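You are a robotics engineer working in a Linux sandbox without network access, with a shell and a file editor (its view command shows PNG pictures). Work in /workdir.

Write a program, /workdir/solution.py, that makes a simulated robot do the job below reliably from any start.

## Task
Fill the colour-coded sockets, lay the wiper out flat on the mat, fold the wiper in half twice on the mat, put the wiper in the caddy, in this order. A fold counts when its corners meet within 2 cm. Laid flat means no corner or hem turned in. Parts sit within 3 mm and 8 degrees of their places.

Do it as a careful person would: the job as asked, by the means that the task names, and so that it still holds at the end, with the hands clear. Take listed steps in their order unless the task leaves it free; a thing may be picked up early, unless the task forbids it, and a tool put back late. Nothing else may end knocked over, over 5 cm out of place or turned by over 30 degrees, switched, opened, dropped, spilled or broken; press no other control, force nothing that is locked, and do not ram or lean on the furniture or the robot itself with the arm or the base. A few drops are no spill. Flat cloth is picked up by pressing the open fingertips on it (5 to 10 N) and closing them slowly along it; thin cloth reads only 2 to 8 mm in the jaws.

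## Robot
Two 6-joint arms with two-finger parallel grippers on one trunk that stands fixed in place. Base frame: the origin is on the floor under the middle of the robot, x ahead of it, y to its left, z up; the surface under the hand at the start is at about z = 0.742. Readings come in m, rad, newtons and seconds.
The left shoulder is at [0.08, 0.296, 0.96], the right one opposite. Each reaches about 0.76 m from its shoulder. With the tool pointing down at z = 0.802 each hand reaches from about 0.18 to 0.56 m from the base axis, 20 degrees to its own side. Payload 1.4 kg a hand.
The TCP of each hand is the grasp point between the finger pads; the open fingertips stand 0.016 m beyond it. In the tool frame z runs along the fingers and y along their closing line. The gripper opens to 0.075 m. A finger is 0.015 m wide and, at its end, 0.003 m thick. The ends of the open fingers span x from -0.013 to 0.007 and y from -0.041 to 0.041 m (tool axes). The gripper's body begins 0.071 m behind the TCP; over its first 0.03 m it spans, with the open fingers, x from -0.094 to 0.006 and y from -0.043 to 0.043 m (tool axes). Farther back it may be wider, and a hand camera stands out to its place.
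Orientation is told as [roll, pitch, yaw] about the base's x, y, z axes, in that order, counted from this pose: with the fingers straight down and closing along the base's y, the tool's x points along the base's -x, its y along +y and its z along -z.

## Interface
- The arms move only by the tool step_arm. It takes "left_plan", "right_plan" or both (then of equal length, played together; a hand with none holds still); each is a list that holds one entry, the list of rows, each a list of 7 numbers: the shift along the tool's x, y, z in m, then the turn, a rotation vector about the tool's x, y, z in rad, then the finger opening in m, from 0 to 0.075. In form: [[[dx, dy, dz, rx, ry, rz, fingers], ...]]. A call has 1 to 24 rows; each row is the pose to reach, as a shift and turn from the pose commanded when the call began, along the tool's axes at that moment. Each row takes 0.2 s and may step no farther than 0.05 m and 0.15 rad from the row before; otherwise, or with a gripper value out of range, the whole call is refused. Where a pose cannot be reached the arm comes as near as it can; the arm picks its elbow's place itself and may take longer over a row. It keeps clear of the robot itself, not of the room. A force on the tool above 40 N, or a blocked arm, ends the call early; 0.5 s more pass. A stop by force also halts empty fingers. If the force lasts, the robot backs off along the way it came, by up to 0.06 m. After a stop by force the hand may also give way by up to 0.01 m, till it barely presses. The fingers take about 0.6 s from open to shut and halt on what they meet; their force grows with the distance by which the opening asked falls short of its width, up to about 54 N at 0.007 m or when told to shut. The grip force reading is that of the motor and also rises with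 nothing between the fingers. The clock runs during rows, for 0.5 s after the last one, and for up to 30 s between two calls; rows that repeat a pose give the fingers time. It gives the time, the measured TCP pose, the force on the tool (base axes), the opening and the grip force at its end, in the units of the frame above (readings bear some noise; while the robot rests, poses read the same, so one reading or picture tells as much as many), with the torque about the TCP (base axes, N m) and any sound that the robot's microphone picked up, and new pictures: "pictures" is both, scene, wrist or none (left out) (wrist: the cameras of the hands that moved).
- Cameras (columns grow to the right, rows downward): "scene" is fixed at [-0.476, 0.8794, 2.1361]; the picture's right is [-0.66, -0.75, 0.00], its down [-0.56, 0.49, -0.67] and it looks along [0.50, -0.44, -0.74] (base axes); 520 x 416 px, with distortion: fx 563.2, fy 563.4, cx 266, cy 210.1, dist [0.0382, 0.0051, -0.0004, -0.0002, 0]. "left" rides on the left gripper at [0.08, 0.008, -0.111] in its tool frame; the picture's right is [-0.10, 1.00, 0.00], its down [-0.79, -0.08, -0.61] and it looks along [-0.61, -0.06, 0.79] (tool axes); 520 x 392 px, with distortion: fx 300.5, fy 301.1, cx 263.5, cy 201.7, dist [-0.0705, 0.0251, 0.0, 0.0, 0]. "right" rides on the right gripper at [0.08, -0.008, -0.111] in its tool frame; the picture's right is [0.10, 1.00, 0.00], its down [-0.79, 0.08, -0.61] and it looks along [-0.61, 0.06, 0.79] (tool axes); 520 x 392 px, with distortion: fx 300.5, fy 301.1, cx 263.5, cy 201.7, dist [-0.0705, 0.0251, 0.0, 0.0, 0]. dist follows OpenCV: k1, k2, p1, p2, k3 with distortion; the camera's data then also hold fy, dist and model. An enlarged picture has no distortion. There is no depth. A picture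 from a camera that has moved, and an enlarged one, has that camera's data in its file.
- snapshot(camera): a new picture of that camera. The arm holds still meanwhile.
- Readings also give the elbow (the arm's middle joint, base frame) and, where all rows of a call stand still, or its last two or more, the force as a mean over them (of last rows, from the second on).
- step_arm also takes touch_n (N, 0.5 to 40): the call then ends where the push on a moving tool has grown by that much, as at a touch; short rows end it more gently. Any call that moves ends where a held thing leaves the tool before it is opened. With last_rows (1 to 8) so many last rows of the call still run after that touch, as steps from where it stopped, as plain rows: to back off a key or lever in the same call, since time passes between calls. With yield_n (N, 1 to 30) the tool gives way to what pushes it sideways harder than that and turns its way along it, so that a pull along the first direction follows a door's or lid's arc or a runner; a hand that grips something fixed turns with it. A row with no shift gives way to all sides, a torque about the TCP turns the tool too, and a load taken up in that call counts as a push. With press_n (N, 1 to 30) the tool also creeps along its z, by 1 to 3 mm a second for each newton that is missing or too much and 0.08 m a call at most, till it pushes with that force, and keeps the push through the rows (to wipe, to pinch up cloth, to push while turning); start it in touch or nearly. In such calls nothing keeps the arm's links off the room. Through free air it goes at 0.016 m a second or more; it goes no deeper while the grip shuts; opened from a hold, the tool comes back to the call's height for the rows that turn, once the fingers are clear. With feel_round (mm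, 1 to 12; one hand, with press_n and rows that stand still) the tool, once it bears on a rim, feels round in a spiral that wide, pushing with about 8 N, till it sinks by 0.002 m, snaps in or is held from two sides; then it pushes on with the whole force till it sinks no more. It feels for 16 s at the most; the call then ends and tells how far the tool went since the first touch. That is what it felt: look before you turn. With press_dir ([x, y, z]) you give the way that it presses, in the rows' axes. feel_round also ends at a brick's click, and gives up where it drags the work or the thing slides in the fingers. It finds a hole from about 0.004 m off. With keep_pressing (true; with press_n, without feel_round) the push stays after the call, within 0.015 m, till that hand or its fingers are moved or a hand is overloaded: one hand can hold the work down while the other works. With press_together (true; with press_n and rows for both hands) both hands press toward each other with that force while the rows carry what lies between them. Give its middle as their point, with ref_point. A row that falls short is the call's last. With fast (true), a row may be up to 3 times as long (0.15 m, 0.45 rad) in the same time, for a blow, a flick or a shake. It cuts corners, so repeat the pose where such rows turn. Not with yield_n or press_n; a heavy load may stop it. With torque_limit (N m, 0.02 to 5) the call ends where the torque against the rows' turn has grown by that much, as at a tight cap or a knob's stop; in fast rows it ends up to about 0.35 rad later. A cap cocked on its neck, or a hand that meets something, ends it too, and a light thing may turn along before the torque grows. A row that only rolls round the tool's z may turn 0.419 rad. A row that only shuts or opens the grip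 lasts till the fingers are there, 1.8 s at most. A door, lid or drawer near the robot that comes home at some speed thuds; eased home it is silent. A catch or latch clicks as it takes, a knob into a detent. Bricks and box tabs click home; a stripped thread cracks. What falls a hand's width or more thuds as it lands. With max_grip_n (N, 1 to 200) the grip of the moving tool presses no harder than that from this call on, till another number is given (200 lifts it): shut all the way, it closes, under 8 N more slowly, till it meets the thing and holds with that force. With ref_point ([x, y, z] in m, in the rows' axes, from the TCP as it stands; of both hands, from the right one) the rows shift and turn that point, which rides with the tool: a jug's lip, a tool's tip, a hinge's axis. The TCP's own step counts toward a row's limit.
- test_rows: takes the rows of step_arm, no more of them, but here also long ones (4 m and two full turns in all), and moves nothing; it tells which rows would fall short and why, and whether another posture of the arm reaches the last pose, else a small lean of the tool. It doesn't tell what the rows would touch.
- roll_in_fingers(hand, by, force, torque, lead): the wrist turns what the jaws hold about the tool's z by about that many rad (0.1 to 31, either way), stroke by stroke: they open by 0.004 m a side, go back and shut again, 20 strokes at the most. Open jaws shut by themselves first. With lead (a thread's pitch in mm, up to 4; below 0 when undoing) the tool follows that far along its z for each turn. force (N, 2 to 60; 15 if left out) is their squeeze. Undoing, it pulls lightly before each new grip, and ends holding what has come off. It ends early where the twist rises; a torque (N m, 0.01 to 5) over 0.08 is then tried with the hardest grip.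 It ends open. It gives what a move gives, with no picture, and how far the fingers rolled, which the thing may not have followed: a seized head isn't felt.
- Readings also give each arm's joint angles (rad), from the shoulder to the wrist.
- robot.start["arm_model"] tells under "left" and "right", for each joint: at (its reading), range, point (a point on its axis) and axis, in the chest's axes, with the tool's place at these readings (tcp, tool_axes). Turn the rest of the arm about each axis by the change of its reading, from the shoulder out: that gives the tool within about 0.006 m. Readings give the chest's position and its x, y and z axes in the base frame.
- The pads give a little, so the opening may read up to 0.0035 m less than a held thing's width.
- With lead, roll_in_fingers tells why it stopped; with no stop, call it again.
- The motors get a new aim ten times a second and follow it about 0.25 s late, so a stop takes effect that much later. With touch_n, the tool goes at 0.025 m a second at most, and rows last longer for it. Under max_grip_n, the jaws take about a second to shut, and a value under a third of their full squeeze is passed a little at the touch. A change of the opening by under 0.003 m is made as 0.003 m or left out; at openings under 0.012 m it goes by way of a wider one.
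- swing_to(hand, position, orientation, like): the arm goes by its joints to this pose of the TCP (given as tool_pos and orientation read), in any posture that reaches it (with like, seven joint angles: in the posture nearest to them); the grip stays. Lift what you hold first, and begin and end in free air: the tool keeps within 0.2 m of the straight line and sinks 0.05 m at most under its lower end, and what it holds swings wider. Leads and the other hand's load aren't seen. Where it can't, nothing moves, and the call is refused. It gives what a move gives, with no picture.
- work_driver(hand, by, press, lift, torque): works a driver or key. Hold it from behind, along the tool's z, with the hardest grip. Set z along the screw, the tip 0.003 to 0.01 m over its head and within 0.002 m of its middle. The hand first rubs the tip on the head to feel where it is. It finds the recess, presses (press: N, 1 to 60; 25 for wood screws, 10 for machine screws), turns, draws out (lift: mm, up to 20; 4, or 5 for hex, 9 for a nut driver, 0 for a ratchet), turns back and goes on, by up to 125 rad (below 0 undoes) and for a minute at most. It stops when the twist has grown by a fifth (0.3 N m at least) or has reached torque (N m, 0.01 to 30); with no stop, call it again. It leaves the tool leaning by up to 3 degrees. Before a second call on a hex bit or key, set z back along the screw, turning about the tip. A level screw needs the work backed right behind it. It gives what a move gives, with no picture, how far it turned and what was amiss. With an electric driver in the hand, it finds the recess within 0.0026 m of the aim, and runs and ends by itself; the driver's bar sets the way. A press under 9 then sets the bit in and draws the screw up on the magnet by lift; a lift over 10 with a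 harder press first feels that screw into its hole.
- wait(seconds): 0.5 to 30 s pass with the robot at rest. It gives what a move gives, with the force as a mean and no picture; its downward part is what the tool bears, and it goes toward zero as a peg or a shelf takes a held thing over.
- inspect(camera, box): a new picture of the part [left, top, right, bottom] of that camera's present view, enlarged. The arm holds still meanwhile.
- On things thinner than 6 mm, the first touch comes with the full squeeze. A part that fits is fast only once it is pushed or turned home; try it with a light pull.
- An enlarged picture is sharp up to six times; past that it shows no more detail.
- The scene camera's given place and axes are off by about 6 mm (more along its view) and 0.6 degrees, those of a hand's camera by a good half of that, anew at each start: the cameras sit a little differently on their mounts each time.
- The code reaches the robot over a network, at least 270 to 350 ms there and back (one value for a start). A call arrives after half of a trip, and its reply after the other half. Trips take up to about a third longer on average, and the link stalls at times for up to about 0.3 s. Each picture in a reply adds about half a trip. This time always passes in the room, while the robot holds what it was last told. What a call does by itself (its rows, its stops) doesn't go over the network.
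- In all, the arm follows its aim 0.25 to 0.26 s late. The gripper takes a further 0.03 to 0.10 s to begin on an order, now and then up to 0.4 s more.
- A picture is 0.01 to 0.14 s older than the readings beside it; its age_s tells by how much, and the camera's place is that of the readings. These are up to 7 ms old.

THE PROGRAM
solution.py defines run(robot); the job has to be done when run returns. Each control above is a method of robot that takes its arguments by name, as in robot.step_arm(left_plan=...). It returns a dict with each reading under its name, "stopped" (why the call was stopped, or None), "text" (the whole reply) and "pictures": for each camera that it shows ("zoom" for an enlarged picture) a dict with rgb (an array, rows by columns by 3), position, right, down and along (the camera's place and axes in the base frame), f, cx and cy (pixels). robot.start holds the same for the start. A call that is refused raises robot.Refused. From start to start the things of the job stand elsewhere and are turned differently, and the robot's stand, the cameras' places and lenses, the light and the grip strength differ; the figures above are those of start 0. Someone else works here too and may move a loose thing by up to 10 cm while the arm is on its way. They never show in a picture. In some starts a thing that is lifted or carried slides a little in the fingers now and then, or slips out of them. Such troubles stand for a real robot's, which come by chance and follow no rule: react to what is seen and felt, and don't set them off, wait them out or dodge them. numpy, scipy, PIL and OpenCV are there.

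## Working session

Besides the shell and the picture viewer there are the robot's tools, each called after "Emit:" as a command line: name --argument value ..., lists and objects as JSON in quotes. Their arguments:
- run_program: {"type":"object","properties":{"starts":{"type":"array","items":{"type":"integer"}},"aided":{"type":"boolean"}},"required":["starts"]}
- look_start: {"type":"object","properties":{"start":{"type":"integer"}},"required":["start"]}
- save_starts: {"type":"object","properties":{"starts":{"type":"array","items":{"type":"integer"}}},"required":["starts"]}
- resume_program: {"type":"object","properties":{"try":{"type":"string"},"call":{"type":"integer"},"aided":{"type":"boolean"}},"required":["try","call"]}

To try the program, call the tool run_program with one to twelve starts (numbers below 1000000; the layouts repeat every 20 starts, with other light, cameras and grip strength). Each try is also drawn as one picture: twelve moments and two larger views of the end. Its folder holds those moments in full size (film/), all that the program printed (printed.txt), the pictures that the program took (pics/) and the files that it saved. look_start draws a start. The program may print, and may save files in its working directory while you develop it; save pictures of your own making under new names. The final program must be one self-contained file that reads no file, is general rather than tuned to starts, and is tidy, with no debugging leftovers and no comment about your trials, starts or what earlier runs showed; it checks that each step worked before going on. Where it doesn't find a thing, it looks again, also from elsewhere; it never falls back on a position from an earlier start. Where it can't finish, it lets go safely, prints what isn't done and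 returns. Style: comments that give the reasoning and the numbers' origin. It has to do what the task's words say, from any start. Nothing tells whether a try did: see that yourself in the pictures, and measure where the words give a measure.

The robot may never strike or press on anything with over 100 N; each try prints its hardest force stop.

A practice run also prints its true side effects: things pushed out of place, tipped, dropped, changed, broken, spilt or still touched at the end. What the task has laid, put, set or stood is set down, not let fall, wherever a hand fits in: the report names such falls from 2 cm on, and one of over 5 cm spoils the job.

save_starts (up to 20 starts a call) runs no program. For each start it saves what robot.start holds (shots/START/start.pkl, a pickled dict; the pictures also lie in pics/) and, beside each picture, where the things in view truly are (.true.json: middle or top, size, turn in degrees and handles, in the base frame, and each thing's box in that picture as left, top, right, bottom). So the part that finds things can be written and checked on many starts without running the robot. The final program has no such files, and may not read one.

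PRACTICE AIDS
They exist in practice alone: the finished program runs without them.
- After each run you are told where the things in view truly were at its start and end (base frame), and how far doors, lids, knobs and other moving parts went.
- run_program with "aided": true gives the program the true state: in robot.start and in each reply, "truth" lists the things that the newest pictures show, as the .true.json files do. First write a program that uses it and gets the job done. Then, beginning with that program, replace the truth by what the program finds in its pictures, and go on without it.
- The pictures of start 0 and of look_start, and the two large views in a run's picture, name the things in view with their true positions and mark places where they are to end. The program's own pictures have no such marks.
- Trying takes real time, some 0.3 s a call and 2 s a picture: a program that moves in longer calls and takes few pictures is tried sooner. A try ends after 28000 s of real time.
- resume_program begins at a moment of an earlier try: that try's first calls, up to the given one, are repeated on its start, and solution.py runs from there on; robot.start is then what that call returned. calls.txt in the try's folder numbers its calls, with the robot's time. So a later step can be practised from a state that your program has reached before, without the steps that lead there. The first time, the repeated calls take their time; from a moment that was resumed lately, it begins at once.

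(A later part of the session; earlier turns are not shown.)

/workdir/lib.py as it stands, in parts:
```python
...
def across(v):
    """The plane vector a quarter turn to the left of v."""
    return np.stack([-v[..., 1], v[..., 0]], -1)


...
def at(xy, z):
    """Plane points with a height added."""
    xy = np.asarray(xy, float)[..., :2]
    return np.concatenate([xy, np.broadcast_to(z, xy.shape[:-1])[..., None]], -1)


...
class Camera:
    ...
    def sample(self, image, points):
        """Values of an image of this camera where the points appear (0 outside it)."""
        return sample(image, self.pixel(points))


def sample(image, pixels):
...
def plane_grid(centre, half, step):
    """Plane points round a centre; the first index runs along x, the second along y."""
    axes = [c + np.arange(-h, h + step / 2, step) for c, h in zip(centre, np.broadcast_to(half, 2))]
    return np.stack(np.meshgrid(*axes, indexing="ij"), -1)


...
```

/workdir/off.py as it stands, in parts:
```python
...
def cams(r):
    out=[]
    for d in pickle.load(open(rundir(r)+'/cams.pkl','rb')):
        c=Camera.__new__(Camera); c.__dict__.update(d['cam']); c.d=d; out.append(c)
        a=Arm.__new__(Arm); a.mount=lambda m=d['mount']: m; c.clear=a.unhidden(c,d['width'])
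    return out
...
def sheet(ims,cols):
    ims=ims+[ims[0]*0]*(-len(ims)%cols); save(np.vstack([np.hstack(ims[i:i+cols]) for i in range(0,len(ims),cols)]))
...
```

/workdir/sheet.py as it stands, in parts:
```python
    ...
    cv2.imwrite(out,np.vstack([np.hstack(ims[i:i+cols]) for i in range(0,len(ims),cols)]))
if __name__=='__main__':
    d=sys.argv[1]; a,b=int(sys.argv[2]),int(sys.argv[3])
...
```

Emit:
run_program --starts '[40,41,42,43,44,47,48,49,51,54,38,37]' --aided true

```text
start 40: the program ran to its end; ended at 565 s after 352 calls; force stops 0; side effects: none; picture: runs/189_start40/film.png
truly, at the start (base frame, m): oil dropper middle [0.234, 0.334, 0.782], turned 131.0 degrees; tip brush middle [0.233, 0.413, 0.776], turned 118.0 degrees; green gauge middle [0.215, 0.179, 0.773], turned -56.0 degrees; red gauge middle [0.249, 0.243, 0.773], turned -59.0 degrees; wax stick middle [0.323, 0.478, 0.771], turned -139.0 degrees; wiper middle [0.451, -0.362, 0.742], its own corners [[0.273, -0.248, 0.744], [0.298, -0.513, 0.742], [0.634, -0.481, 0.741], [0.603, -0.205, 0.743]], 99% lying open; mat top [0.42, -0.07, 0.742], turned -90.0 degrees; caddy top [0.488, 0.275, 0.744], turned -90.0 degrees; caddy middle [0.46, 0.275, 0.752], turned -90.0 degrees
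truly, at the end (base frame, m): oil dropper middle [0.234, 0.334, 0.782], turned 131.0 degrees; tip brush middle [0.233, 0.413, 0.776], turned 118.0 degrees; green gauge middle [0.215, 0.179, 0.773], turned -56.0 degrees; red gauge middle [0.249, 0.243, 0.773], turned -59.0 degrees; wax stick middle [0.323, 0.478, 0.771], turned -139.0 degrees; wiper middle [0.475, 0.266, 0.747], its own corners [[0.557, 0.206, 0.754], [0.555, 0.204, 0.745], [0.557, 0.195, 0.746], [0.553, 0.201, 0.757]], 26% lying open; mat top [0.42, -0.07, 0.742], turned -90.0 degrees; caddy top [0.488, 0.275, 0.744], turned -90.0 degrees; caddy middle [0.46, 0.275, 0.752], turned -90.0 degrees
P16(0,4,1|14,2,8|10,-0,8) h2 P16 P16 scoop3.7 cad0 P10(-0,3,1|5,0,9|-0,2,8)
L6 18 <z5.6 d10> d 0|1|1 lat 1|0 base 0 -> 0|6|1 z9; c -15 d 0|-6|-8 lat -1|0 base 3 -> 0|0|-7 z12; m 18 d 7|11|14 lat 0|0 base -1 -> 7|11|7 z9; c -21 d -1|-15|-16 lat -2|-2 base 2 -> 6|-4|-9 z10; Q6 18 <z6.9 d8> d 0|0|0 lat 0|0 base -4 -> 6|-4|-9 z9; f 18 d 2|10|13 lat -1|-2 base 6 -> 8|6|4 z10; c -17 d 1|-1|-9 lat 0|2 base -15 -> 9|5|-5 z12; c 18 d -1|6|13 lat 1|0 base 11 -> 8|11|8 z10; c -22 d -2|-12|-13 lat 0|0 base -10 -> 6|-1|-5 z11; Q4 18 <z7.5 d10> d -1|0|0 lat 0|0 base 13 -> 5|-1|-5 z10; n 18 d 5|10|13 lat 1|1 base -1 -> 10|9|8 z9; c -20 d -2|-7|-12 lat -1|0 base 8 -> 8|2|-4 z13; L4 18 <z5.4 d11> d 1|1|2 lat 0|1 base 5 -> 9|3|-2 z12;

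start 41: the program ran to its end; ended at 592 s after 377 calls; force stops 0; side effects: none; picture: runs/189_start41/film.png
truly, at the start (base frame, m): oil dropper middle [0.465, 0.4, 0.782], turned 36.0 degrees; tip brush middle [0.326, 0.24, 0.776], turned -17.0 degrees; green gauge middle [0.323, 0.188, 0.773], turned 18.0 degrees; red gauge middle [0.338, 0.142, 0.773], turned 11.0 degrees; wax stick middle [0.365, 0.359, 0.771], turned 67.0 degrees; wiper middle [0.492, -0.408, 0.742], its own corners [[0.289, -0.349, 0.742], [0.388, -0.597, 0.742], [0.702, -0.471, 0.741], [0.594, -0.214, 0.743]], 99% lying open; mat top [0.52, -0.12, 0.742], turned -90.0 degrees; caddy top [0.588, 0.225, 0.744], turned -90.0 degrees; spares box lid flap middle [0.49, 0.805, 0.741], turned to 0.0 degrees (shut 90.0, open 0.0); caddy middle [0.56, 0.225, 0.752], turned -90.0 degrees
truly, at the end (base frame, m): oil dropper middle [0.465, 0.4, 0.782], turned 36.0 degrees; tip brush middle [0.326, 0.24, 0.776], turned -17.0 degrees; green gauge middle [0.323, 0.188, 0.773], turned 18.0 degrees; red gauge middle [0.338, 0.142, 0.773], turned 11.0 degrees; wax stick middle [0.365, 0.359, 0.771], turned 67.0 degrees; wiper middle [0.568, 0.224, 0.748], its own corners [[0.651, 0.158, 0.755], [0.645, 0.16, 0.745], [0.646, 0.162, 0.746], [0.647, 0.154, 0.759]], 26% lying open; mat top [0.52, -0.12, 0.742], turned -90.0 degrees; caddy top [0.588, 0.225, 0.744], turned -90.0 degrees; caddy middle [0.56, 0.225, 0.752], turned -90.0 degrees
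truly, parts that move: spares box lid flap turns from 90 (shut) to 0 (open) degrees: 0 at the start, 0 to 0 on the way, 0 at the end
P17(0,2,1|15,3,8|12,-0,9) h2 P18 P18 scoop3.0 cad0 P11(1,2,2|4,4,9|1,4,9)
m 18 d 0|10|11 lat 1|1 base 1 -> 1|14|12 z9; c -25 d -3|-8|-14 lat -3|-3 base 1 -> -2|6|-2 z13; Q6 18 <z6.0 d14> d 0|0|-2 lat 0|3 base -12 -> -2|6|-4 z13; f 18 d 1|2|9 lat 2|1 base 4 -> -1|8|5 z12; c -18 d 1|-3|-8 lat -2|-1 base 1 -> 0|5|-3 z14; c 18 d -1|4|9 lat 2|2 base -8 -> -1|9|6 z12; c -19 d 1|-4|-9 lat -2|-1 base 13 -> 0|5|-3 z14; Q4 18 <z6.1 d12> d 0|-1|-1 lat 2|1 base -9 -> 0|4|-4 z13; n 18 d 1|8|12 lat 1|0 base 1 -> 1|12|8 z13; c -22 d -3|-7|-9 lat -3|-2 base 14 -> -2|5|-1 z14; L4 18 <z5.0 d11> d 0|0|0 lat 0|1 base -6 -> -2|5|-1 z14; L6 18 <z5.8 d14> d 0|1|3 lat 0|0 base -4 -> -2|6|2 z14;

start 42: the program ran to its end; ended at 562 s after 353 calls; force stops 0; side effects: none; picture: runs/189_start42/film.png
truly, at the start (base frame, m): oil dropper middle [0.315, 0.266, 0.782], turned 121.0 degrees; tip brush middle [0.323, 0.36, 0.776], turned 10.0 degrees; green gauge middle [0.486, 0.575, 0.773], turned -155.0 degrees; red gauge middle [0.439, 0.475, 0.773], turned -120.0 degrees; wax stick middle [0.318, 0.498, 0.771], turned -19.0 degrees; wiper middle [0.516, -0.319, 0.742], its own corners [[0.347, -0.192, 0.744], [0.351, -0.458, 0.742], [0.689, -0.453, 0.741], [0.68, -0.175, 0.743]], 100% lying open; mat top [0.52, -0.02, 0.742], turned -90.0 degrees; caddy top [0.588, 0.325, 0.744], turned -90.0 degrees; caddy middle [0.56, 0.325, 0.752], turned -90.0 degrees
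truly, at the end (base frame, m): oil dropper middle [0.315, 0.266, 0.782], turned 121.0 degrees; tip brush middle [0.323, 0.36, 0.776], turned 10.0 degrees; green gauge middle [0.486, 0.575, 0.773], turned -155.0 degrees; red gauge middle [0.439, 0.475, 0.773], turned -120.0 degrees; wax stick middle [0.318, 0.498, 0.771], turned -19.0 degrees; wiper middle [0.565, 0.312, 0.748], its own corners [[0.649, 0.249, 0.758], [0.642, 0.259, 0.745], [0.645, 0.244, 0.745], [0.647, 0.246, 0.757]], 26% lying open; mat top [0.52, -0.02, 0.742], turned -90.0 degrees; caddy top [0.588, 0.325, 0.744], turned -90.0 degrees; caddy middle [0.56, 0.325, 0.752], turned -90.0 degrees
P15(1,4,2|2,6,13|-1,1,15) h3 P15 P15 scoop4.4 cad0 P16(0,3,2|-1,5,12|-3,3,15)
Q6 18 <z4.7 d7> d 0|0|0 lat 0|0 base 0 -> 0|-1|-3 z14; f 18 d 5|8|9 lat -1|0 base 0 -> 5|7|6 z14; c -19 d 0|-8|-13 lat 0|1 base -10 -> 5|-1|-7 z15; c 18 d -1|8|11 lat 1|1 base 4 -> 4|7|4 z14; c -17 d 1|0|-8 lat 0|2 base 4 -> 5|7|-4 z14; Q4 18 <z5.3 d6> d 0|-1|1 lat 0|0 base 2 -> 5|6|-3 z14; n 18 d 4|7|11 lat 2|1 base 4 -> 9|13|8 z13; c -23 d -1|-10|-14 lat -3|-3 base 16 -> 8|3|-6 z15; L4 18 <z4.8 d8> d 0|0|1 lat 0|1 base -2 -> 8|3|-5 z14; L6 18 <z5.2 d8> d 1|1|1 lat 0|0 base -1 -> 9|4|-4 z14; m 18 d 6|9|14 lat 1|1 base 0 -> 15|13|10 z13;

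start 43: the program ran to its end; ended at 611 s after 391 calls; force stops 0; side effects: none; picture: runs/189_start43/film.png
truly, at the start (base frame, m): oil dropper middle [0.399, 0.446, 0.782], turned 173.0 degrees; tip brush middle [0.348, 0.194, 0.776], turned 4.0 degrees; green gauge middle [0.309, 0.132, 0.773], turned 69.0 degrees; red gauge middle [0.306, 0.184, 0.773], turned 43.0 degrees; wax stick middle [0.375, 0.376, 0.771], turned 80.0 degrees; wiper middle [0.464, -0.507, 0.741], its own corners [[0.256, -0.465, 0.739], [0.374, -0.699, 0.745], [0.678, -0.553, 0.741], [0.549, -0.306, 0.743]], 99% lying open; mat top [0.52, -0.12, 0.742], turned -90.0 degrees; caddy top [0.588, 0.225, 0.744], turned -90.0 degrees; caddy middle [0.56, 0.225, 0.752], turned -90.0 degrees
truly, at the end (base frame, m): oil dropper middle [0.399, 0.446, 0.782], turned 173.0 degrees; tip brush middle [0.348, 0.194, 0.776], turned 4.0 degrees; green gauge middle [0.309, 0.132, 0.773], turned 69.0 degrees; red gauge middle [0.306, 0.184, 0.773], turned 43.0 degrees; wax stick middle [0.375, 0.376, 0.771], turned 80.0 degrees; wiper middle [0.555, 0.219, 0.748], its own corners [[0.635, 0.156, 0.758], [0.63, 0.156, 0.745], [0.631, 0.144, 0.746], [0.632, 0.148, 0.758]], 27% lying open; mat top [0.52, -0.12, 0.742], turned -90.0 degrees; caddy top [0.588, 0.225, 0.744], turned -90.0 degrees; caddy middle [0.56, 0.225, 0.752], turned -90.0 degrees
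P13(1,3,2|-0,6,12|-2,0,13) h2 P13 P13 scoop4.6 cad0 P16(1,2,2|-3,5,13|-8,3,14)
f 18 d 6|7|10 lat 0|0 base 0 -> 7|4|2 z15; c 18 d 0|12|12 lat 0|0 base -8 -> 7|16|14 z12; c -27 d 1|-6|-15 lat -1|-3 base -3 -> 8|10|-1 z14; Q4 18 <z5.6 d6> d 0|-1|1 lat 0|3 base -2 -> 8|9|0 z13; c -16 d 0|-5|-6 lat 0|-1 base 8 -> 8|4|-6 z14; n 18 d -1|3|5 lat 1|5 base -1 -> 7|7|-1 z13; L4 18 <z5.2 d12> d 0|1|2 lat 0|-1 base 11 -> 7|8|1 z13; c -16 d 1|-4|-5 lat -2|-2 base 2 -> 8|4|-4 z14; L6 18 <z5.9 d13> d 0|0|1 lat 0|1 base -3 -> 8|4|-3 z13; m 18 d 3|6|9 lat 1|0 base 1 -> 11|10|6 z13; c -20 d 1|-3|-10 lat -1|0 base -1 -> 12|7|-4 z14; Q6 18 <z6.4 d11> d 0|1|4 lat 0|0 base 3 -> 12|8|0 z13;

start 44: the program ran to its end; ended at 659 s after 401 calls; force stops 0; side effects: none; picture: runs/189_start44/film.png
truly, at the start (base frame, m): oil dropper middle [0.351, 0.219, 0.782], turned -93.0 degrees; tip brush middle [0.422, 0.38, 0.776], turned -21.0 degrees; green gauge middle [0.35, 0.3, 0.773], turned 33.0 degrees; red gauge middle [0.314, 0.163, 0.773], turned -167.0 degrees; wax stick middle [0.316, 0.418, 0.771], turned 86.0 degrees; wiper middle [0.536, -0.504, 0.741], its own corners [[0.338, -0.429, 0.742], [0.418, -0.684, 0.742], [0.74, -0.583, 0.741], [0.652, -0.319, 0.743]], 99% lying open; mat top [0.52, -0.12, 0.742], turned -90.0 degrees; caddy top [0.588, 0.225, 0.744], turned -90.0 degrees; caddy middle [0.56, 0.225, 0.752], turned -90.0 degrees
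truly, at the end (base frame, m): oil dropper middle [0.351, 0.219, 0.782], turned -93.0 degrees; tip brush middle [0.422, 0.38, 0.776], turned -21.0 degrees; green gauge middle [0.35, 0.3, 0.773], turned 33.0 degrees; red gauge middle [0.314, 0.163, 0.773], turned -167.0 degrees; wax stick middle [0.316, 0.418, 0.771], turned 86.0 degrees; wiper middle [0.558, 0.209, 0.748], its own corners [[0.635, 0.143, 0.751], [0.637, 0.149, 0.745], [0.638, 0.14, 0.746], [0.628, 0.128, 0.756]], 27% lying open; mat top [0.52, -0.12, 0.742], turned -90.0 degrees; caddy top [0.588, 0.225, 0.744], turned -90.0 degrees; caddy middle [0.56, 0.225, 0.752], turned -90.0 degrees
P17(0,3,2|14,-1,8|12,-7,9) h2 P16(0,3,2|14,-2,8|9,-3,8) P16 scoop3.7 cad0 P11(-0,4,2|5,-2,10|0,0,9)
c 18 d 1|13|14 lat 1|0 base 1 -> 1|18|14 z8; c -28 d -6|-10|-17 lat -3|-3 base 0 -> -5|8|-3 z11; Q4 18 <z5.3 d14> d 0|0|1 lat 1|2 base -4 -> -5|8|-2 z10; c -15 d 0|-1|-2 lat 0|0 base -15 -> -5|7|-4 z11; n 18 d 5|10|12 lat 0|3 base 4 -> 0|17|8 z10; c -25 d -1|-6|-12 lat -3|-5 base 4 -> -1|11|-4 z12; L4 18 <z4.1 d11> d 0|0|3 lat 0|4 base -5 -> -1|11|-1 z12; c -17 d 0|-3|-7 lat 0|-1 base -5 -> -1|8|-8 z12; L6 18 <z4.8 d15> d 0|1|1 lat 0|2 base 4 -> -1|9|-7 z12; m 18 d 1|9|15 lat -1|-2 base -1 -> 0|18|8 z11; c -25 d -1|-11|-17 lat -1|-2 base -9 -> -1|7|-9 z12; Q6 18 <z5.9 d12> d 0|0|1 lat 1|2 base 10 -> -1|7|-8 z12; f 18 d 10|14|14 lat -1|0 base 0 -> 9|21|6 z11;

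start 47: the program ran to its end; ended at 525 s after 331 calls; force stops 0; side effects: none; picture: runs/189_start47/film.png
truly, at the start (base frame, m): oil dropper middle [0.282, 0.323, 0.782], turned -111.0 degrees; tip brush middle [0.286, 0.163, 0.776], turned -98.0 degrees; green gauge middle [0.31, 0.366, 0.773], turned 90.0 degrees; red gauge middle [0.308, 0.251, 0.773], turned -119.0 degrees; wax stick middle [0.287, 0.109, 0.771], turned -105.0 degrees; wiper middle [0.437, -0.412, 0.742], its own corners [[0.281, -0.269, 0.744], [0.26, -0.535, 0.742], [0.597, -0.562, 0.741], [0.614, -0.284, 0.743]], 99% lying open; mat top [0.47, -0.12, 0.742], turned -90.0 degrees; caddy top [0.538, 0.225, 0.744], turned -90.0 degrees; caddy middle [0.51, 0.225, 0.752], turned -90.0 degrees
truly, at the end (base frame, m): oil dropper middle [0.282, 0.323, 0.782], turned -111.0 degrees; tip brush middle [0.286, 0.163, 0.776], turned -98.0 degrees; green gauge middle [0.31, 0.366, 0.773], turned 90.0 degrees; red gauge middle [0.308, 0.251, 0.773], turned -119.0 degrees; wax stick middle [0.287, 0.109, 0.771], turned -105.0 degrees; wiper middle [0.507, 0.224, 0.748], its own corners [[0.586, 0.16, 0.757], [0.586, 0.164, 0.745], [0.588, 0.153, 0.746], [0.585, 0.155, 0.757]], 26% lying open; mat top [0.47, -0.12, 0.742], turned -90.0 degrees; caddy top [0.538, 0.225, 0.744], turned -90.0 degrees; caddy middle [0.51, 0.225, 0.752], turned -90.0 degrees
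P14(3,1,2|1,-1,12|-2,-6,13) h5 P14 P14 scoop4.2 cad0 P13(2,1,2|-1,1,11|-3,-1,13)
L4 18 <z5.7 d12> d 0|1|1 lat 0|0 base 0 -> 2|0|-2 z13; L6 18 <z6.2 d13> d 0|0|0 lat 0|0 base -1 -> 2|0|-2 z13; m 18 d 8|14|15 lat -1|-1 base 2 -> 10|14|13 z12; c -26 d -9|-16|-22 lat 0|3 base -6 -> 1|-2|-9 z12; Q6 18 <z6.2 d14> d 0|0|1 lat 0|0 base 8 -> 1|-2|-8 z12; f 18 d 10|11|12 lat -1|-1 base -3 -> 11|9|4 z12; c -19 d -1|-1|-11 lat 0|2 base -21 -> 10|8|-7 z12; c 18 d 2|13|18 lat 0|0 base 7 -> 12|21|11 z12; c -28 d -3|-14|-20 lat -1|0 base -1 -> 9|7|-9 z12; Q4 18 <z6.0 d8> d 1|0|1 lat 0|0 base -2 -> 10|7|-8 z12; n 18 d 1|2|12 lat 1|-2 base 5 -> 11|9|4 z12;

start 48: the program ran to its end; ended at 554 s after 349 calls; force stops 0; side effects: none; picture: runs/189_start48/film.png
truly, at the start (base frame, m): oil dropper middle [0.349, 0.432, 0.782], turned 120.0 degrees; tip brush middle [0.327, 0.147, 0.776], turned -83.0 degrees; green gauge middle [0.431, 0.418, 0.773], turned 163.0 degrees; red gauge middle [0.324, 0.371, 0.773], turned 39.0 degrees; wax stick middle [0.345, 0.293, 0.771], turned -27.0 degrees; wiper middle [0.506, -0.387, 0.742], its own corners [[0.34, -0.255, 0.744], [0.339, -0.522, 0.742], [0.676, -0.524, 0.741], [0.674, -0.246, 0.743]], 99% lying open; mat top [0.52, -0.12, 0.742], turned -90.0 degrees; caddy top [0.588, 0.225, 0.744], turned -90.0 degrees; caddy middle [0.56, 0.225, 0.752], turned -90.0 degrees
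truly, at the end (base frame, m): oil dropper middle [0.349, 0.432, 0.782], turned 120.0 degrees; tip brush middle [0.327, 0.147, 0.776], turned -83.0 degrees; green gauge middle [0.431, 0.418, 0.773], turned 163.0 degrees; red gauge middle [0.324, 0.371, 0.773], turned 39.0 degrees; wax stick middle [0.345, 0.293, 0.771], turned -27.0 degrees; wiper middle [0.555, 0.23, 0.748], its own corners [[0.634, 0.168, 0.759], [0.63, 0.162, 0.745], [0.632, 0.162, 0.747], [0.63, 0.162, 0.759]], 26% lying open; mat top [0.52, -0.12, 0.742], turned -90.0 degrees; caddy top [0.588, 0.225, 0.744], turned -90.0 degrees; caddy middle [0.56, 0.225, 0.752], turned -90.0 degrees
P15(2,2,2|6,-4,13|-3,-7,13) h7 P15 P15 scoop8.6 cad0 P17(2,2,2|2,-4,14|-10,-5,13)
L6 18 <z5.3 d12> d 0|0|1 lat 0|1 base 0 -> 2|2|-9 z14; m 18 d 0|3|8 lat 0|1 base 0 -> 2|5|-1 z14; Q6 18 <z5.5 d7> d 0|0|-1 lat 0|0 base -4 -> 2|5|-2 z14; f 18 d 6|8|12 lat 1|0 base 5 -> 8|13|10 z14; c -24 d -1|-9|-18 lat -1|2 base -11 -> 7|4|-8 z14; c 18 d -1|7|9 lat 1|3 base 13 -> 6|11|1 z13; c -18 d -2|-8|-9 lat -1|0 base 1 -> 4|3|-8 z14; Q4 18 <z5.2 d9> d 0|0|1 lat 1|0 base 1 -> 4|3|-7 z14; n 18 d 0|6|10 lat 0|0 base 4 -> 4|9|3 z14; c -18 d -5|-9|-11 lat 0|1 base 6 -> -1|0|-8 z14; L4 18 <z4.5 d12> d 1|0|2 lat 1|1 base 4 -> 0|0|-6 z14;

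start 49: the program ran to its end; ended at 572 s after 351 calls; force stops 0; side effects: none; picture: runs/189_start49/film.png
truly, at the start (base frame, m): oil dropper middle [0.262, 0.407, 0.782], turned 38.0 degrees; tip brush middle [0.276, 0.184, 0.776], turned 167.0 degrees; green gauge middle [0.277, 0.276, 0.773], turned 56.0 degrees; red gauge middle [0.284, 0.132, 0.773], turned 52.0 degrees; wax stick middle [0.342, 0.405, 0.771], turned -91.0 degrees; wiper middle [0.468, -0.446, 0.742], its own corners [[0.275, -0.359, 0.742], [0.339, -0.618, 0.742], [0.667, -0.537, 0.741], [0.595, -0.268, 0.743]], 99% lying open; mat top [0.47, -0.12, 0.742], turned -90.0 degrees; caddy top [0.538, 0.225, 0.744], turned -90.0 degrees; caddy middle [0.51, 0.225, 0.752], turned -90.0 degrees
truly, at the end (base frame, m): oil dropper middle [0.262, 0.407, 0.782], turned 38.0 degrees; tip brush middle [0.276, 0.184, 0.776], turned 167.0 degrees; green gauge middle [0.277, 0.276, 0.773], turned 56.0 degrees; red gauge middle [0.284, 0.132, 0.773], turned 52.0 degrees; wax stick middle [0.342, 0.405, 0.771], turned -91.0 degrees; wiper middle [0.505, 0.225, 0.748], its own corners [[0.578, 0.156, 0.753], [0.577, 0.151, 0.745], [0.578, 0.146, 0.746], [0.572, 0.147, 0.757]], 27% lying open; mat top [0.47, -0.12, 0.742], turned -90.0 degrees; caddy top [0.538, 0.225, 0.744], turned -90.0 degrees; caddy middle [0.51, 0.225, 0.752], turned -90.0 degrees
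P13(1,2,2|2,-2,11|-1,-8,10) h8 P14 P14 scoop8.6 cad0 P14(2,1,2|0,-2,12|-11,-0,7)
m 18 d 0|2|8 lat 0|-1 base 1 -> 2|2|-3 z11; Q6 18 <z6.4 d12> d 0|1|2 lat 0|-2 base 0 -> 2|3|-1 z10; f 18 d 4|11|13 lat 0|0 base -5 -> 6|14|13 z11; c -25 d 0|-8|-15 lat 1|2 base -15 -> 6|6|-3 z12; c 18 d 0|15|16 lat -1|0 base 11 -> 6|22|13 z10; c -29 d -3|-14|-20 lat -1|0 base -5 -> 3|8|-7 z12; Q4 18 <z5.5 d4> d 0|0|2 lat 0|1 base 0 -> 3|8|-5 z12; n 18 d 2|7|11 lat 0|0 base -1 -> 5|15|6 z11; c -22 d 0|-10|-14 lat -2|-2 base 6 -> 5|5|-8 z12; L4 18 <z4.7 d9> d 0|0|1 lat 0|2 base 2 -> 5|5|-7 z12; L6 18 <z4.9 d11> d 0|0|2 lat 0|0 base -1 -> 5|5|-5 z12;

start 51: the program ran to its end; ended at 677 s after 436 calls; force stops 0; side effects: none; picture: runs/189_start51/film.png
truly, at the start (base frame, m): oil dropper middle [0.296, 0.458, 0.782], turned 135.0 degrees; tip brush middle [0.296, 0.29, 0.776], turned 40.0 degrees; green gauge middle [0.285, 0.353, 0.773], turned -71.0 degrees; red gauge middle [0.377, 0.485, 0.773], turned -61.0 degrees; wax stick middle [0.456, 0.438, 0.771], turned -56.0 degrees; wiper middle [0.389, -0.453, 0.741], its own corners [[0.229, -0.315, 0.742], [0.217, -0.582, 0.74], [0.554, -0.596, 0.741], [0.562, -0.318, 0.741]], 99% lying open; mat top [0.47, -0.07, 0.742], turned -90.0 degrees; caddy top [0.538, 0.275, 0.744], turned -90.0 degrees; caddy middle [0.51, 0.275, 0.752], turned -90.0 degrees
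truly, at the end (base frame, m): oil dropper middle [0.296, 0.458, 0.782], turned 135.0 degrees; tip brush middle [0.296, 0.29, 0.776], turned 40.0 degrees; green gauge middle [0.285, 0.353, 0.773], turned -71.0 degrees; red gauge middle [0.377, 0.485, 0.773], turned -61.0 degrees; wax stick middle [0.456, 0.438, 0.771], turned -56.0 degrees; wiper middle [0.511, 0.269, 0.748], its own corners [[0.596, 0.216, 0.753], [0.585, 0.204, 0.745], [0.586, 0.196, 0.746], [0.578, 0.187, 0.762]], 28% lying open; mat top [0.47, -0.07, 0.742], turned -90.0 degrees; caddy top [0.538, 0.275, 0.744], turned -90.0 degrees; caddy middle [0.51, 0.275, 0.752], turned -90.0 degrees
P26(4,2,2|23,1,13|0,2,11) h5 P26 P26 scoop5.5 cad0 P19(4,3,2|2,3,19|-12,7,12)
f 18 d 4|9|11 lat -1|-1 base 1 -> 8|11|0 z19; c -17 d 0|0|-8 lat 0|2 base -5 -> 8|11|-9 z19; c 18 d 1|4|6 lat 1|2 base 4 -> 9|15|-3 z17; c -18 d 0|-1|-7 lat -1|1 base 5 -> 9|14|-10 z18; Q4 18 <z5.3 d9> d 0|1|1 lat 0|1 base -1 -> 9|15|-9 z17; c -15 d 0|0|-1 lat 0|0 base 5 -> 9|15|-10 z18; n 18 d 0|9|12 lat 0|1 base 3 -> 9|24|2 z12; c -25 d 0|-5|-9 lat -4|-3 base 2 -> 9|19|-6 z16; L4 18 <z5.0 d8> d 0|2|1 lat 0|2 base -8 -> 9|21|-6 z15; c -20 d -2|-7|-8 lat -2|-2 base 2 -> 7|14|-14 z18; L6 18 <z5.1 d11> d 0|1|2 lat 0|1 base -9 -> 7|15|-12 z17; m 18 d 1|12|16 lat 0|-2 base 8 -> 8|27|4 z13; c -28 d 0|-10|-18 lat -3|1 base 2 -> 8|17|-14 z17; Q6 18 <z5.2 d9> d 0|0|1 lat 0|1 base -12 -> 8|18|-13 z17;

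start 54: the program ran to its end; ended at 685 s after 410 calls; force stops 0; side effects: none; picture: runs/189_start54/film.png
truly, at the start (base frame, m): oil dropper middle [0.457, 0.541, 0.782], turned -83.0 degrees; tip brush middle [0.304, 0.335, 0.776], turned 121.0 degrees; green gauge middle [0.265, 0.554, 0.773], turned 172.0 degrees; red gauge middle [0.275, 0.235, 0.773], turned -110.0 degrees; wax stick middle [0.292, 0.285, 0.771], turned 85.0 degrees; wiper middle [0.488, -0.35, 0.742], its own corners [[0.297, -0.258, 0.742], [0.355, -0.518, 0.742], [0.685, -0.446, 0.741], [0.62, -0.176, 0.743]], 99% lying open; mat top [0.47, -0.02, 0.742], turned -90.0 degrees; caddy top [0.538, 0.325, 0.744], turned -90.0 degrees; caddy middle [0.51, 0.325, 0.752], turned -90.0 degrees
truly, at the end (base frame, m): oil dropper middle [0.457, 0.541, 0.782], turned -83.0 degrees; tip brush middle [0.304, 0.335, 0.776], turned 121.0 degrees; green gauge middle [0.265, 0.554, 0.773], turned 172.0 degrees; red gauge middle [0.275, 0.235, 0.773], turned -110.0 degrees; wax stick middle [0.292, 0.285, 0.771], turned 85.0 degrees; wiper middle [0.524, 0.328, 0.747], its own corners [[0.6, 0.266, 0.756], [0.603, 0.262, 0.745], [0.605, 0.256, 0.746], [0.598, 0.258, 0.757]], 27% lying open; mat top [0.47, -0.02, 0.742], turned -90.0 degrees; caddy top [0.538, 0.325, 0.744], turned -90.0 degrees; caddy middle [0.51, 0.325, 0.752], turned -90.0 degrees
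P11(2,3,2|4,-0,10|3,-4,10) h3 P11 P11 scoop4.8 cad0 P14(1,3,2|-1,1,11|-4,-1,13)
n 18 d 5|6|8 lat 1|2 base 0 -> 6|5|4 z12; c -16 d 0|-1|-4 lat 0|-1 base 10 -> 6|4|0 z12; L4 18 <z5.1 d7> d 0|-1|0 lat 0|1 base -1 -> 6|3|0 z12; L6 18 <z5.4 d12> d 0|3|3 lat 0|0 base 3 -> 6|6|3 z12; c -16 d 0|-3|-11 lat -1|-2 base -3 -> 6|3|-8 z12; m 18 d 3|10|10 lat -1|5 base 3 -> 9|13|2 z12; c -19 d -2|-9|-12 lat -1|-2 base 3 -> 7|4|-10 z12; Q6 18 <z6.0 d11> d 0|0|6 lat 0|-1 base -3 -> 7|4|-4 z12; f 18 d 1|8|13 lat -1|-3 base -7 -> 8|12|9 z12; c -23 d -1|-14|-16 lat -4|-4 base -12 -> 7|-2|-7 z12; c 18 d 1|10|12 lat 1|2 base 9 -> 8|8|5 z12; c -19 d -2|-4|-10 lat -1|-2 base -14 -> 6|4|-5 z12; Q4 18 <z6.4 d7> d 0|0|1 lat 0|2 base 18 -> 6|4|-4 z12;

start 38: the program ran to its end; ended at 621 s after 368 calls; force stops 0; side effects: none; picture: runs/189_start38/film.png
truly, at the start (base frame, m): oil dropper middle [0.517, 0.487, 0.782], turned 81.0 degrees; tip brush middle [0.409, 0.236, 0.776], turned 48.0 degrees; green gauge middle [0.445, 0.529, 0.773], turned 105.0 degrees; red gauge middle [0.455, 0.569, 0.773], turned 98.0 degrees; wax stick middle [0.373, 0.411, 0.771], turned -160.0 degrees; wiper middle [0.511, -0.372, 0.741], its own corners [[0.396, -0.195, 0.744], [0.309, -0.448, 0.739], [0.629, -0.556, 0.741], [0.714, -0.291, 0.741]], 99% lying open; mat top [0.57, -0.02, 0.742], turned -90.0 degrees; caddy top [0.638, 0.325, 0.744], turned -90.0 degrees
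truly, at the end (base frame, m): oil dropper middle [0.517, 0.487, 0.782], turned 81.0 degrees; tip brush middle [0.409, 0.236, 0.776], turned 48.0 degrees; green gauge middle [0.445, 0.529, 0.773], turned 105.0 degrees; red gauge middle [0.455, 0.569, 0.773], turned 98.0 degrees; wax stick middle [0.373, 0.411, 0.771], turned -160.0 degrees; wiper middle [0.622, 0.324, 0.748], its own corners [[0.713, 0.286, 0.756], [0.698, 0.268, 0.745], [0.696, 0.239, 0.745], [0.695, 0.242, 0.755]], 29% lying open; mat top [0.57, -0.02, 0.742], turned -90.0 degrees; caddy top [0.638, 0.325, 0.744], turned -90.0 degrees; caddy middle [0.61, 0.325, 0.752], turned -90.0 degrees
P14(0,3,2|2,1,11|-2,-5,13) h3 P14 P14 scoop4.0 cad0 P15
n 18 d 6|6|8 lat 2|1 base 1 -> 7|6|4 z14; c -17 d 1|-2|-6 lat -1|2 base 13 -> 8|4|-2 z13; L4 18 <z5.1 d5> d -1|-1|-1 lat 1|0 base 4 -> 7|3|-3 z13; L6 18 <z5.5 d9> d 1|1|1 lat 0|1 base 0 -> 8|4|-2 z13; m 18 d 6|10|10 lat 0|0 base 0 -> 14|14|8 z13; c -23 d -1|-9|-19 lat -3|0 base -5 -> 13|5|-11 z12; Q6 18 <z6.3 d6> d 1|1|2 lat 0|1 base -1 -> 14|6|-9 z12; f 18 d 9|13|13 lat 1|1 base 4 -> 23|19|4 z12; c -24 d -1|-1|-18 lat 0|6 base -16 -> 22|18|-14 z11; c 18 d 10|12|15 lat 0|2 base 0 -> 32|30|1 z11; c -27 d -3|-4|-19 lat -3|2 base 6 -> 29|26|-18 z11; Q4 18 <z6.1 d7> d 0|0|0 lat 1|1 base -21 -> 29|26|-19 z11;

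start 37: the program ran to its end; ended at 572 s after 368 calls; force stops 0; side effects: none; picture: runs/189_start37/film.png
truly, at the start (base frame, m): oil dropper middle [0.29, 0.194, 0.782], turned 59.0 degrees; tip brush middle [0.414, 0.497, 0.776], turned -77.0 degrees; green gauge middle [0.292, 0.372, 0.773], turned -7.0 degrees; red gauge middle [0.49, 0.452, 0.773], turned -22.0 degrees; wax stick middle [0.254, 0.414, 0.771], turned 46.0 degrees; wiper middle [0.43, -0.436, 0.741], its own corners [[0.224, -0.386, 0.742], [0.335, -0.629, 0.742], [0.642, -0.489, 0.741], [0.522, -0.238, 0.743]], 99% lying open; mat top [0.47, -0.07, 0.742], turned -90.0 degrees; caddy top [0.538, 0.275, 0.744], turned -90.0 degrees; caddy middle [0.51, 0.275, 0.752], turned -90.0 degrees
truly, at the end (base frame, m): oil dropper middle [0.29, 0.194, 0.782], turned 59.0 degrees; tip brush middle [0.414, 0.497, 0.776], turned -77.0 degrees; green gauge middle [0.292, 0.372, 0.773], turned -7.0 degrees; red gauge middle [0.49, 0.452, 0.773], turned -22.0 degrees; wax stick middle [0.254, 0.414, 0.771], turned 46.0 degrees; wiper middle [0.508, 0.28, 0.748], its own corners [[0.588, 0.214, 0.758], [0.587, 0.223, 0.745], [0.589, 0.216, 0.746], [0.587, 0.211, 0.757]], 26% lying open; mat top [0.47, -0.07, 0.742], turned -90.0 degrees; caddy top [0.538, 0.275, 0.744], turned -90.0 degrees; caddy middle [0.51, 0.275, 0.752], turned -90.0 degrees
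P14(1,2,2|8,0,12|5,-2,13) h2 P15 P15 scoop3.4 cad0 P14(-0,3,2|3,1,13|-1,1,14)
Q4 18 <z6.5 d7> d 0|0|0 lat 0|0 base 0 -> 0|3|-1 z14; n 18 d 3|11|13 lat 2|1 base 4 -> 3|14|12 z14; c -25 d -2|-6|-12 lat -2|-4 base 9 -> 1|8|0 z14; L4 18 <z5.7 d7> d 0|0|0 lat 0|2 base -6 -> 1|8|0 z13; c -16 d 0|-6|-10 lat 0|1 base 4 -> 1|2|-10 z13; L6 18 <z5.8 d8> d 0|0|1 lat -1|2 base 4 -> 1|2|-9 z13; m 18 d 2|3|8 lat 0|-1 base 4 -> 3|5|-1 z14; Q6 18 <z5.9 d9> d 0|-1|0 lat 1|0 base -6 -> 3|4|-1 z13; f 18 d 5|11|13 lat -1|-1 base 2 -> 8|15|12 z13; c -26 d -1|-10|-15 lat 0|-2 base -15 -> 7|5|-3 z13; c 18 d 0|7|12 lat 0|2 base 8 -> 7|12|9 z13;
```

```bash
cd /workdir; cat t58.py t59.py | head -60; ls runs | grep -E "^18[0-9]" | cut -d_ -f1 | uniq -c; cat runs/189_start51/trace.txt | grep -v CP | sed -n 8,30p | cut -c1-220
```

```text
from off import *
rows=[]
for d in sorted(sum([glob.glob(f'runs/{r}*') for r in sys.argv[1:]],[])):
    T=[(int(l.split()[0]),l.split()[1],np.array(eval([x for x in l.split() if x.startswith('[[')][0]),float),l) for l in open(d+'/trace.txt') if 'CP' not in l]
    S=[t for t in T if 'folds1' in t[3]]; Pk=[t for t in T if 'folds2' in t[3]]; Fl=[t for t in T if t[1]=='flattened']
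    if not Pk or len(Fl)<2: continue
    W=S[-1][2]; near=(W[0]-W[3]); far=W[1]-W[2]
    pin=[t for t in T if t[1]=='pinched'][-1][2]
    W=Pk[0][2]; D=W[[2,3,0]]-W[1]
    W2=Fl[1][2]; E=W2[[2,3,0]]-W2[1]
    mat=cams(d)[-1].d['mat']
    print(d[5:],mat.round(2),'strip near',near[:2],'far',far[:2],'| farmoved',(Pk[0][2][1]-S[-1][2][1])[:2],'| P0 along',-D[:,0],'lat',D[:,1],'| flat short',E[:,1],'lat',E[:,0],'z',E[:,2])
    rows.append(np.r_[mat[0]*1e3,near[:2],far[:2],-D[:,0],D[:,1],E[:,1],E[:,0],E[:,2]])
R=np.array(rows); print(R.mean(0).round(1)); print(R.std(0).round(1))
from off import *
import off as O, os
fs=sorted(glob.glob('tmp/states/*.pkl'))[-1100:]
rigs={}
for f in fs:
    try: r=O._U(open(f,'rb')).load()[0]
    except Exception as e: continue
    if r.mat is not None: rigs[tuple(r.mat.round(6))]=r
rows=[]
for d in sorted(sum([glob.glob(f'runs/{r}*') for r in sys.argv[1:]],[])):
    T=[(int(l.split()[0]),l.split()[1],np.array(eval([x for x in l.split() if x.startswith('[[')][0]),float),l) for l in open(d+'/trace.txt') if 'CP' not in l]
    S=[t for t in T if 'folds1' in t[3]]; Pk=[t for t in T if 'folds2' in t[3]]; Fl=[t for t in T if t[1]=='flattened']
    if not Pk or len(Fl)<2: continue
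    mat=pickle.load(open(d+'/cams.pkl','rb'))[-1]['mat']; rig=rigs.get(tuple(mat.round(6)))
    if rig is None: print(d,'no rig'); continue
    L=pickle.load(open(d+'/log.pkl','rb')); pin=[t for t in T if t[1]=='pinched'][-1]; n=pin[0]
    P={}
    for i in range(S[-1][0]+1,Pk[0][0]):
        name,k,o=L[i]
        if name=='step_arm' and 'left_plan' in k and 'right_plan' in k:
            for a in rig.arms: a.read(o)
            P[i]=[a.pose[0]*1e3 for a in rig.arms],k['left_plan'][0][-1][6],len(k['left_plan'][0])
    before=[i for i in P if i<n]; after=[i for i in P if i>n]
    press=[i for i in before if P[i][1]>0.039][-1]; shut=before[-1]; sw=[i for i in after if P[i][1]==0][-1]; rel=[i for i in after if i>sw]
    W0=S[-1][2]; W1=Pk[0][2]; E=Fl[1][2][[2,3,0]]-Fl[1][2][1]; D=W1[[2,3,0]]-W1[1]
    near=W0[3,0]; far=W1[2,0]
    A=[P[press][0][k][0]+20-near for k in (0,1)]; As=[P[shut][0][k][0]-near for k in (0,1)]
    B=[far-P[sw][0][k][0] for k in (0,1)]; Bz=[P[sw][0][k][2]-742 for k in (0,1)]; C=[far-P[rel[0]][0][k][0] for k in (0,1)]
    row=np.r_[A,As,B,Bz,C,pin[2][2,0]-W0[2,0],W1[2,0]-pin[2][2,0],pin[2][3,2],-D[1,0],E[1,1],E[2,1]]
    rows.append(row); print(d[5:],' '.join(f'{v:4.0f}' for v in row))
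np.save('tmp/f2.npy',rows)
      1 180
      1 181
      1 182
     12 183
     12 184
     12 185
     12 186
     12 187
     12 188
     12 189
143 seen t222 [[444,37,1],[428,-240,1],[430,-243,2],[448,36,2]] top11 w39.8,74.9 | size[168 277] flaw3 [2 4 3 4] err[4 3 1 1] uns0 folds1
159 seen t248 [[280,31,1],[551,-25,1],[553,-23,3],[282,35,2]] top9 w39.8,74.9 | size[168 278] flaw4 [5 3 3 3] err[5 2 1 1] uns0 folds1
174 seen t268 [[264,12,1],[540,1,1],[543,3,3],[265,17,2]] top8 w39.8,74.9 | size[168 278] flaw3 [5 3 3 3] err[5 3 1 1] uns0 folds1
182 pinched t282 [[295,4,4],[532,4,1],[534,6,3],[295,9,7]] top22 w4.1,3.8
194 seen t303 [[521,2,22],[534,3,1],[538,5,3],[553,2,17]] top25 w45.1,74.9 | size[170 148] flaw10 [ 3 13  6  5] err[42 29 25 11] uns0 folds2
207 seen t325 [[560,-111,21],[563,-121,1],[565,-126,3],[564,-142,15]] top22 w45.1,74.9 | size[171 149] flaw10 [ 6  4 13  7] err[40 29 24  9] uns0 folds2
237 flattened t379 [[575,-89,12],[573,-89,1],[576,-92,3],[579,-111,14]] top21 w45.1,34.1
241 seen t383 [[575,-89,12],[573,-89,1],[576,-92,3],[579,-111,14]] top21 w45.1,74.9 | size[171 148] flaw9 [4 6 9 6] err[29 30 26  7] uns0 folds2
257 flattened t411 [[571,-90,10],[567,-89,1],[569,-93,3],[572,-111,13]] top15 w45.1,34.3
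263 seen t417 [[571,-90,10],[567,-89,1],[569,-93,3],[572,-111,13]] top15 w45.1,74.9 | size[171 151] flaw6 [6 8 7 4] err[24 26 21  4] uns0 folds2
284 seen t449 [[595,-128,10],[591,-127,1],[593,-131,3],[593,-150,13]] top15 w74.9,74.9 | size[171 152] flaw6 [6 9 8 5] err[25 26 22  4] uns0 folds2
291 scooped t464 [[596,-138,11],[592,-140,1],[593,-144,2],[592,-157,18]] top20 w5.5,74.9
300 seen t480 [[588,215,15],[580,204,3],[583,200,5],[583,202,22]] top22 w74.9,74.9 | size[171 143] flaw6 [5 8 7 4] err[25 17 12 14] uns0 folds2
```

```bash
cd /workdir; cat off.py; grep -n "" runs/189_start51/calls.txt | sed -n 175,196p | tr '\n' ';'; ls runs/189_start51/pics | grep png | sed -n 40,75p | tr '\n' ' '
```

```text
import pickle,glob,sys
from lib import *
np.set_printoptions(linewidth=200, suppress=True, precision=4)
def rundir(r): return sorted(glob.glob('runs/*'))[-1] if r=='last' else (r if r.startswith('runs') else glob.glob('runs/'+r+'*')[0])
def cams(r):
    out=[]
    for d in pickle.load(open(rundir(r)+'/cams.pkl','rb')):
        c=Camera.__new__(Camera); c.__dict__.update(d['cam']); c.d=d; out.append(c)
        a=Arm.__new__(Arm); a.mount=lambda m=d['mount']: m; c.clear=a.unhidden(c,d['width'])
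    return out
def save(img,name='tmp/a.png'): cv2.imwrite(name,np.ascontiguousarray(np.clip(img,0,255).astype(np.uint8)[...,::-1]) if img.ndim==3 else np.clip(img,0,255).astype(np.uint8))
def start(s): return pickle.load(open(f'shots/{s}/start.pkl','rb'))
def off(c): return c.d['mat']-np.array(c.d['truth']['mat_top']['top'][:2])
def txy(c,name): return np.array(c.d['truth'][name]['centre'][:2])+off(c)
NAMES=['wax stick','red gauge','green gauge','tip brush','oil dropper']
def crop_fit(c,p,foot,axis,text,size=200,half=45,extra=None):
    u,v=c.pixel(foot+axis*p.height/2); k=size/(2*half)
    M=np.array([[k,0,size/2-k*u],[0,k,size/2-k*v]]); im=cv2.warpAffine(c.rgb,M,(size,size),flags=cv2.INTER_CUBIC)
    if hasattr(c,'colours'):
        m=cv2.warpAffine(c.colours[p.colour].astype(np.uint8)*255,M,(size,size))>127; im[m^ndimage.binary_erosion(m)]=(0,255,255)
    W=p.wire(c,foot,axis)[0]
    if extra is not None: W=np.r_[W,extra]
    for q in c.pixel(W)@M[:,:2].T+M[:,2]: cv2.circle(im,(int(round(q[0])),int(round(q[1]))),0,(255,0,255),-1)
    cv2.putText(im,text,(2,12),0,0.42,(0,0,0),1); return im
def sheet(ims,cols):
    ims=ims+[ims[0]*0]*(-len(ims)%cols); save(np.vstack([np.hstack(ims[i:i+cols]) for i in range(0,len(ims),cols)]))
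import lib,io
class _U(pickle.Unpickler):
    def find_class(s,m,n): return getattr(lib,n) if m=='<run_path>' else super().find_class(m,n)
def states(n=100): return [_U(open(f,'rb')).load() for f in sorted(glob.glob('tmp/states/*.pkl'))[-n:]]
175:175 272.7 s step_arm;176:176 273.0 s snapshot;177:177 273.5 s snapshot;178:178 275.1 s step_arm;179:179 276.9 s step_arm;180:180 280.4 s step_arm;181:181 282.1 s step_arm;182:182 282.4 s inspect;183:183 285.7 s step_arm;184:184 286.0 s snapshot;185:185 286.5 s snapshot;186:186 290.3 s step_arm;187:187 292.1 s step_arm;188:188 293.8 s step_arm;189:189 295.2 s step_arm;190:190 296.5 s wait;191:191 300.2 s step_arm;192:192 303.2 s step_arm;193:193 303.6 s snapshot;194:194 304.1 s inspect;195:195 307.0 s step_arm;196:196 307.3 s snapshot;103_right.png 106_right.png 108_right.png 109_zoom.png 111_right.png 121_right.png 123_right.png 126_right.png 127_zoom.png 129_right.png 138_right.png 141_right.png 143_right.png 144_zoom.png 146_left.png 147_right.png 152_left.png 153_right.png 155_zoom.png 166_right.png 168_right.png 170_right.png 171_zoom.png 174_right.png 184_right.png 186_right.png 188_right.png 189_zoom.png 192_right.png 200_right.png 203_right.png 205_right.png 206_zoom.png 208_left.png 209_right.png 215_zoom.png 
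```

```bash
cd /workdir; cat > t70.py <<'EOF'
from off import *
# top views of the hem pictures: rectified, with the truth
def rect(c,o,inward,z,half=(0.045,0.045),step=0.0004):
    g=plane_grid([0,0],half,step); pts=at(o+g@np.array([across(inward),inward]),z)
    return c.sample(c.rgb,pts).astype(np.uint8)
if __name__=='__main__':
    d=sys.argv[1]; a,b=int(sys.argv[2]),int(sys.argv[3]); ims=[]
    for c in cams(d):
        if a<=c.d['n']<=b:
            im=c.rgb.copy(); cv2.putText(im,str(c.d['n'])+' '+c.d['arm'],(4,16),0,0.6,(255,255,0),1); ims.append(im)
    sheet(ims,3)
EOF
python t70.py 189_start51 184 263
```

```text
(no output)
```

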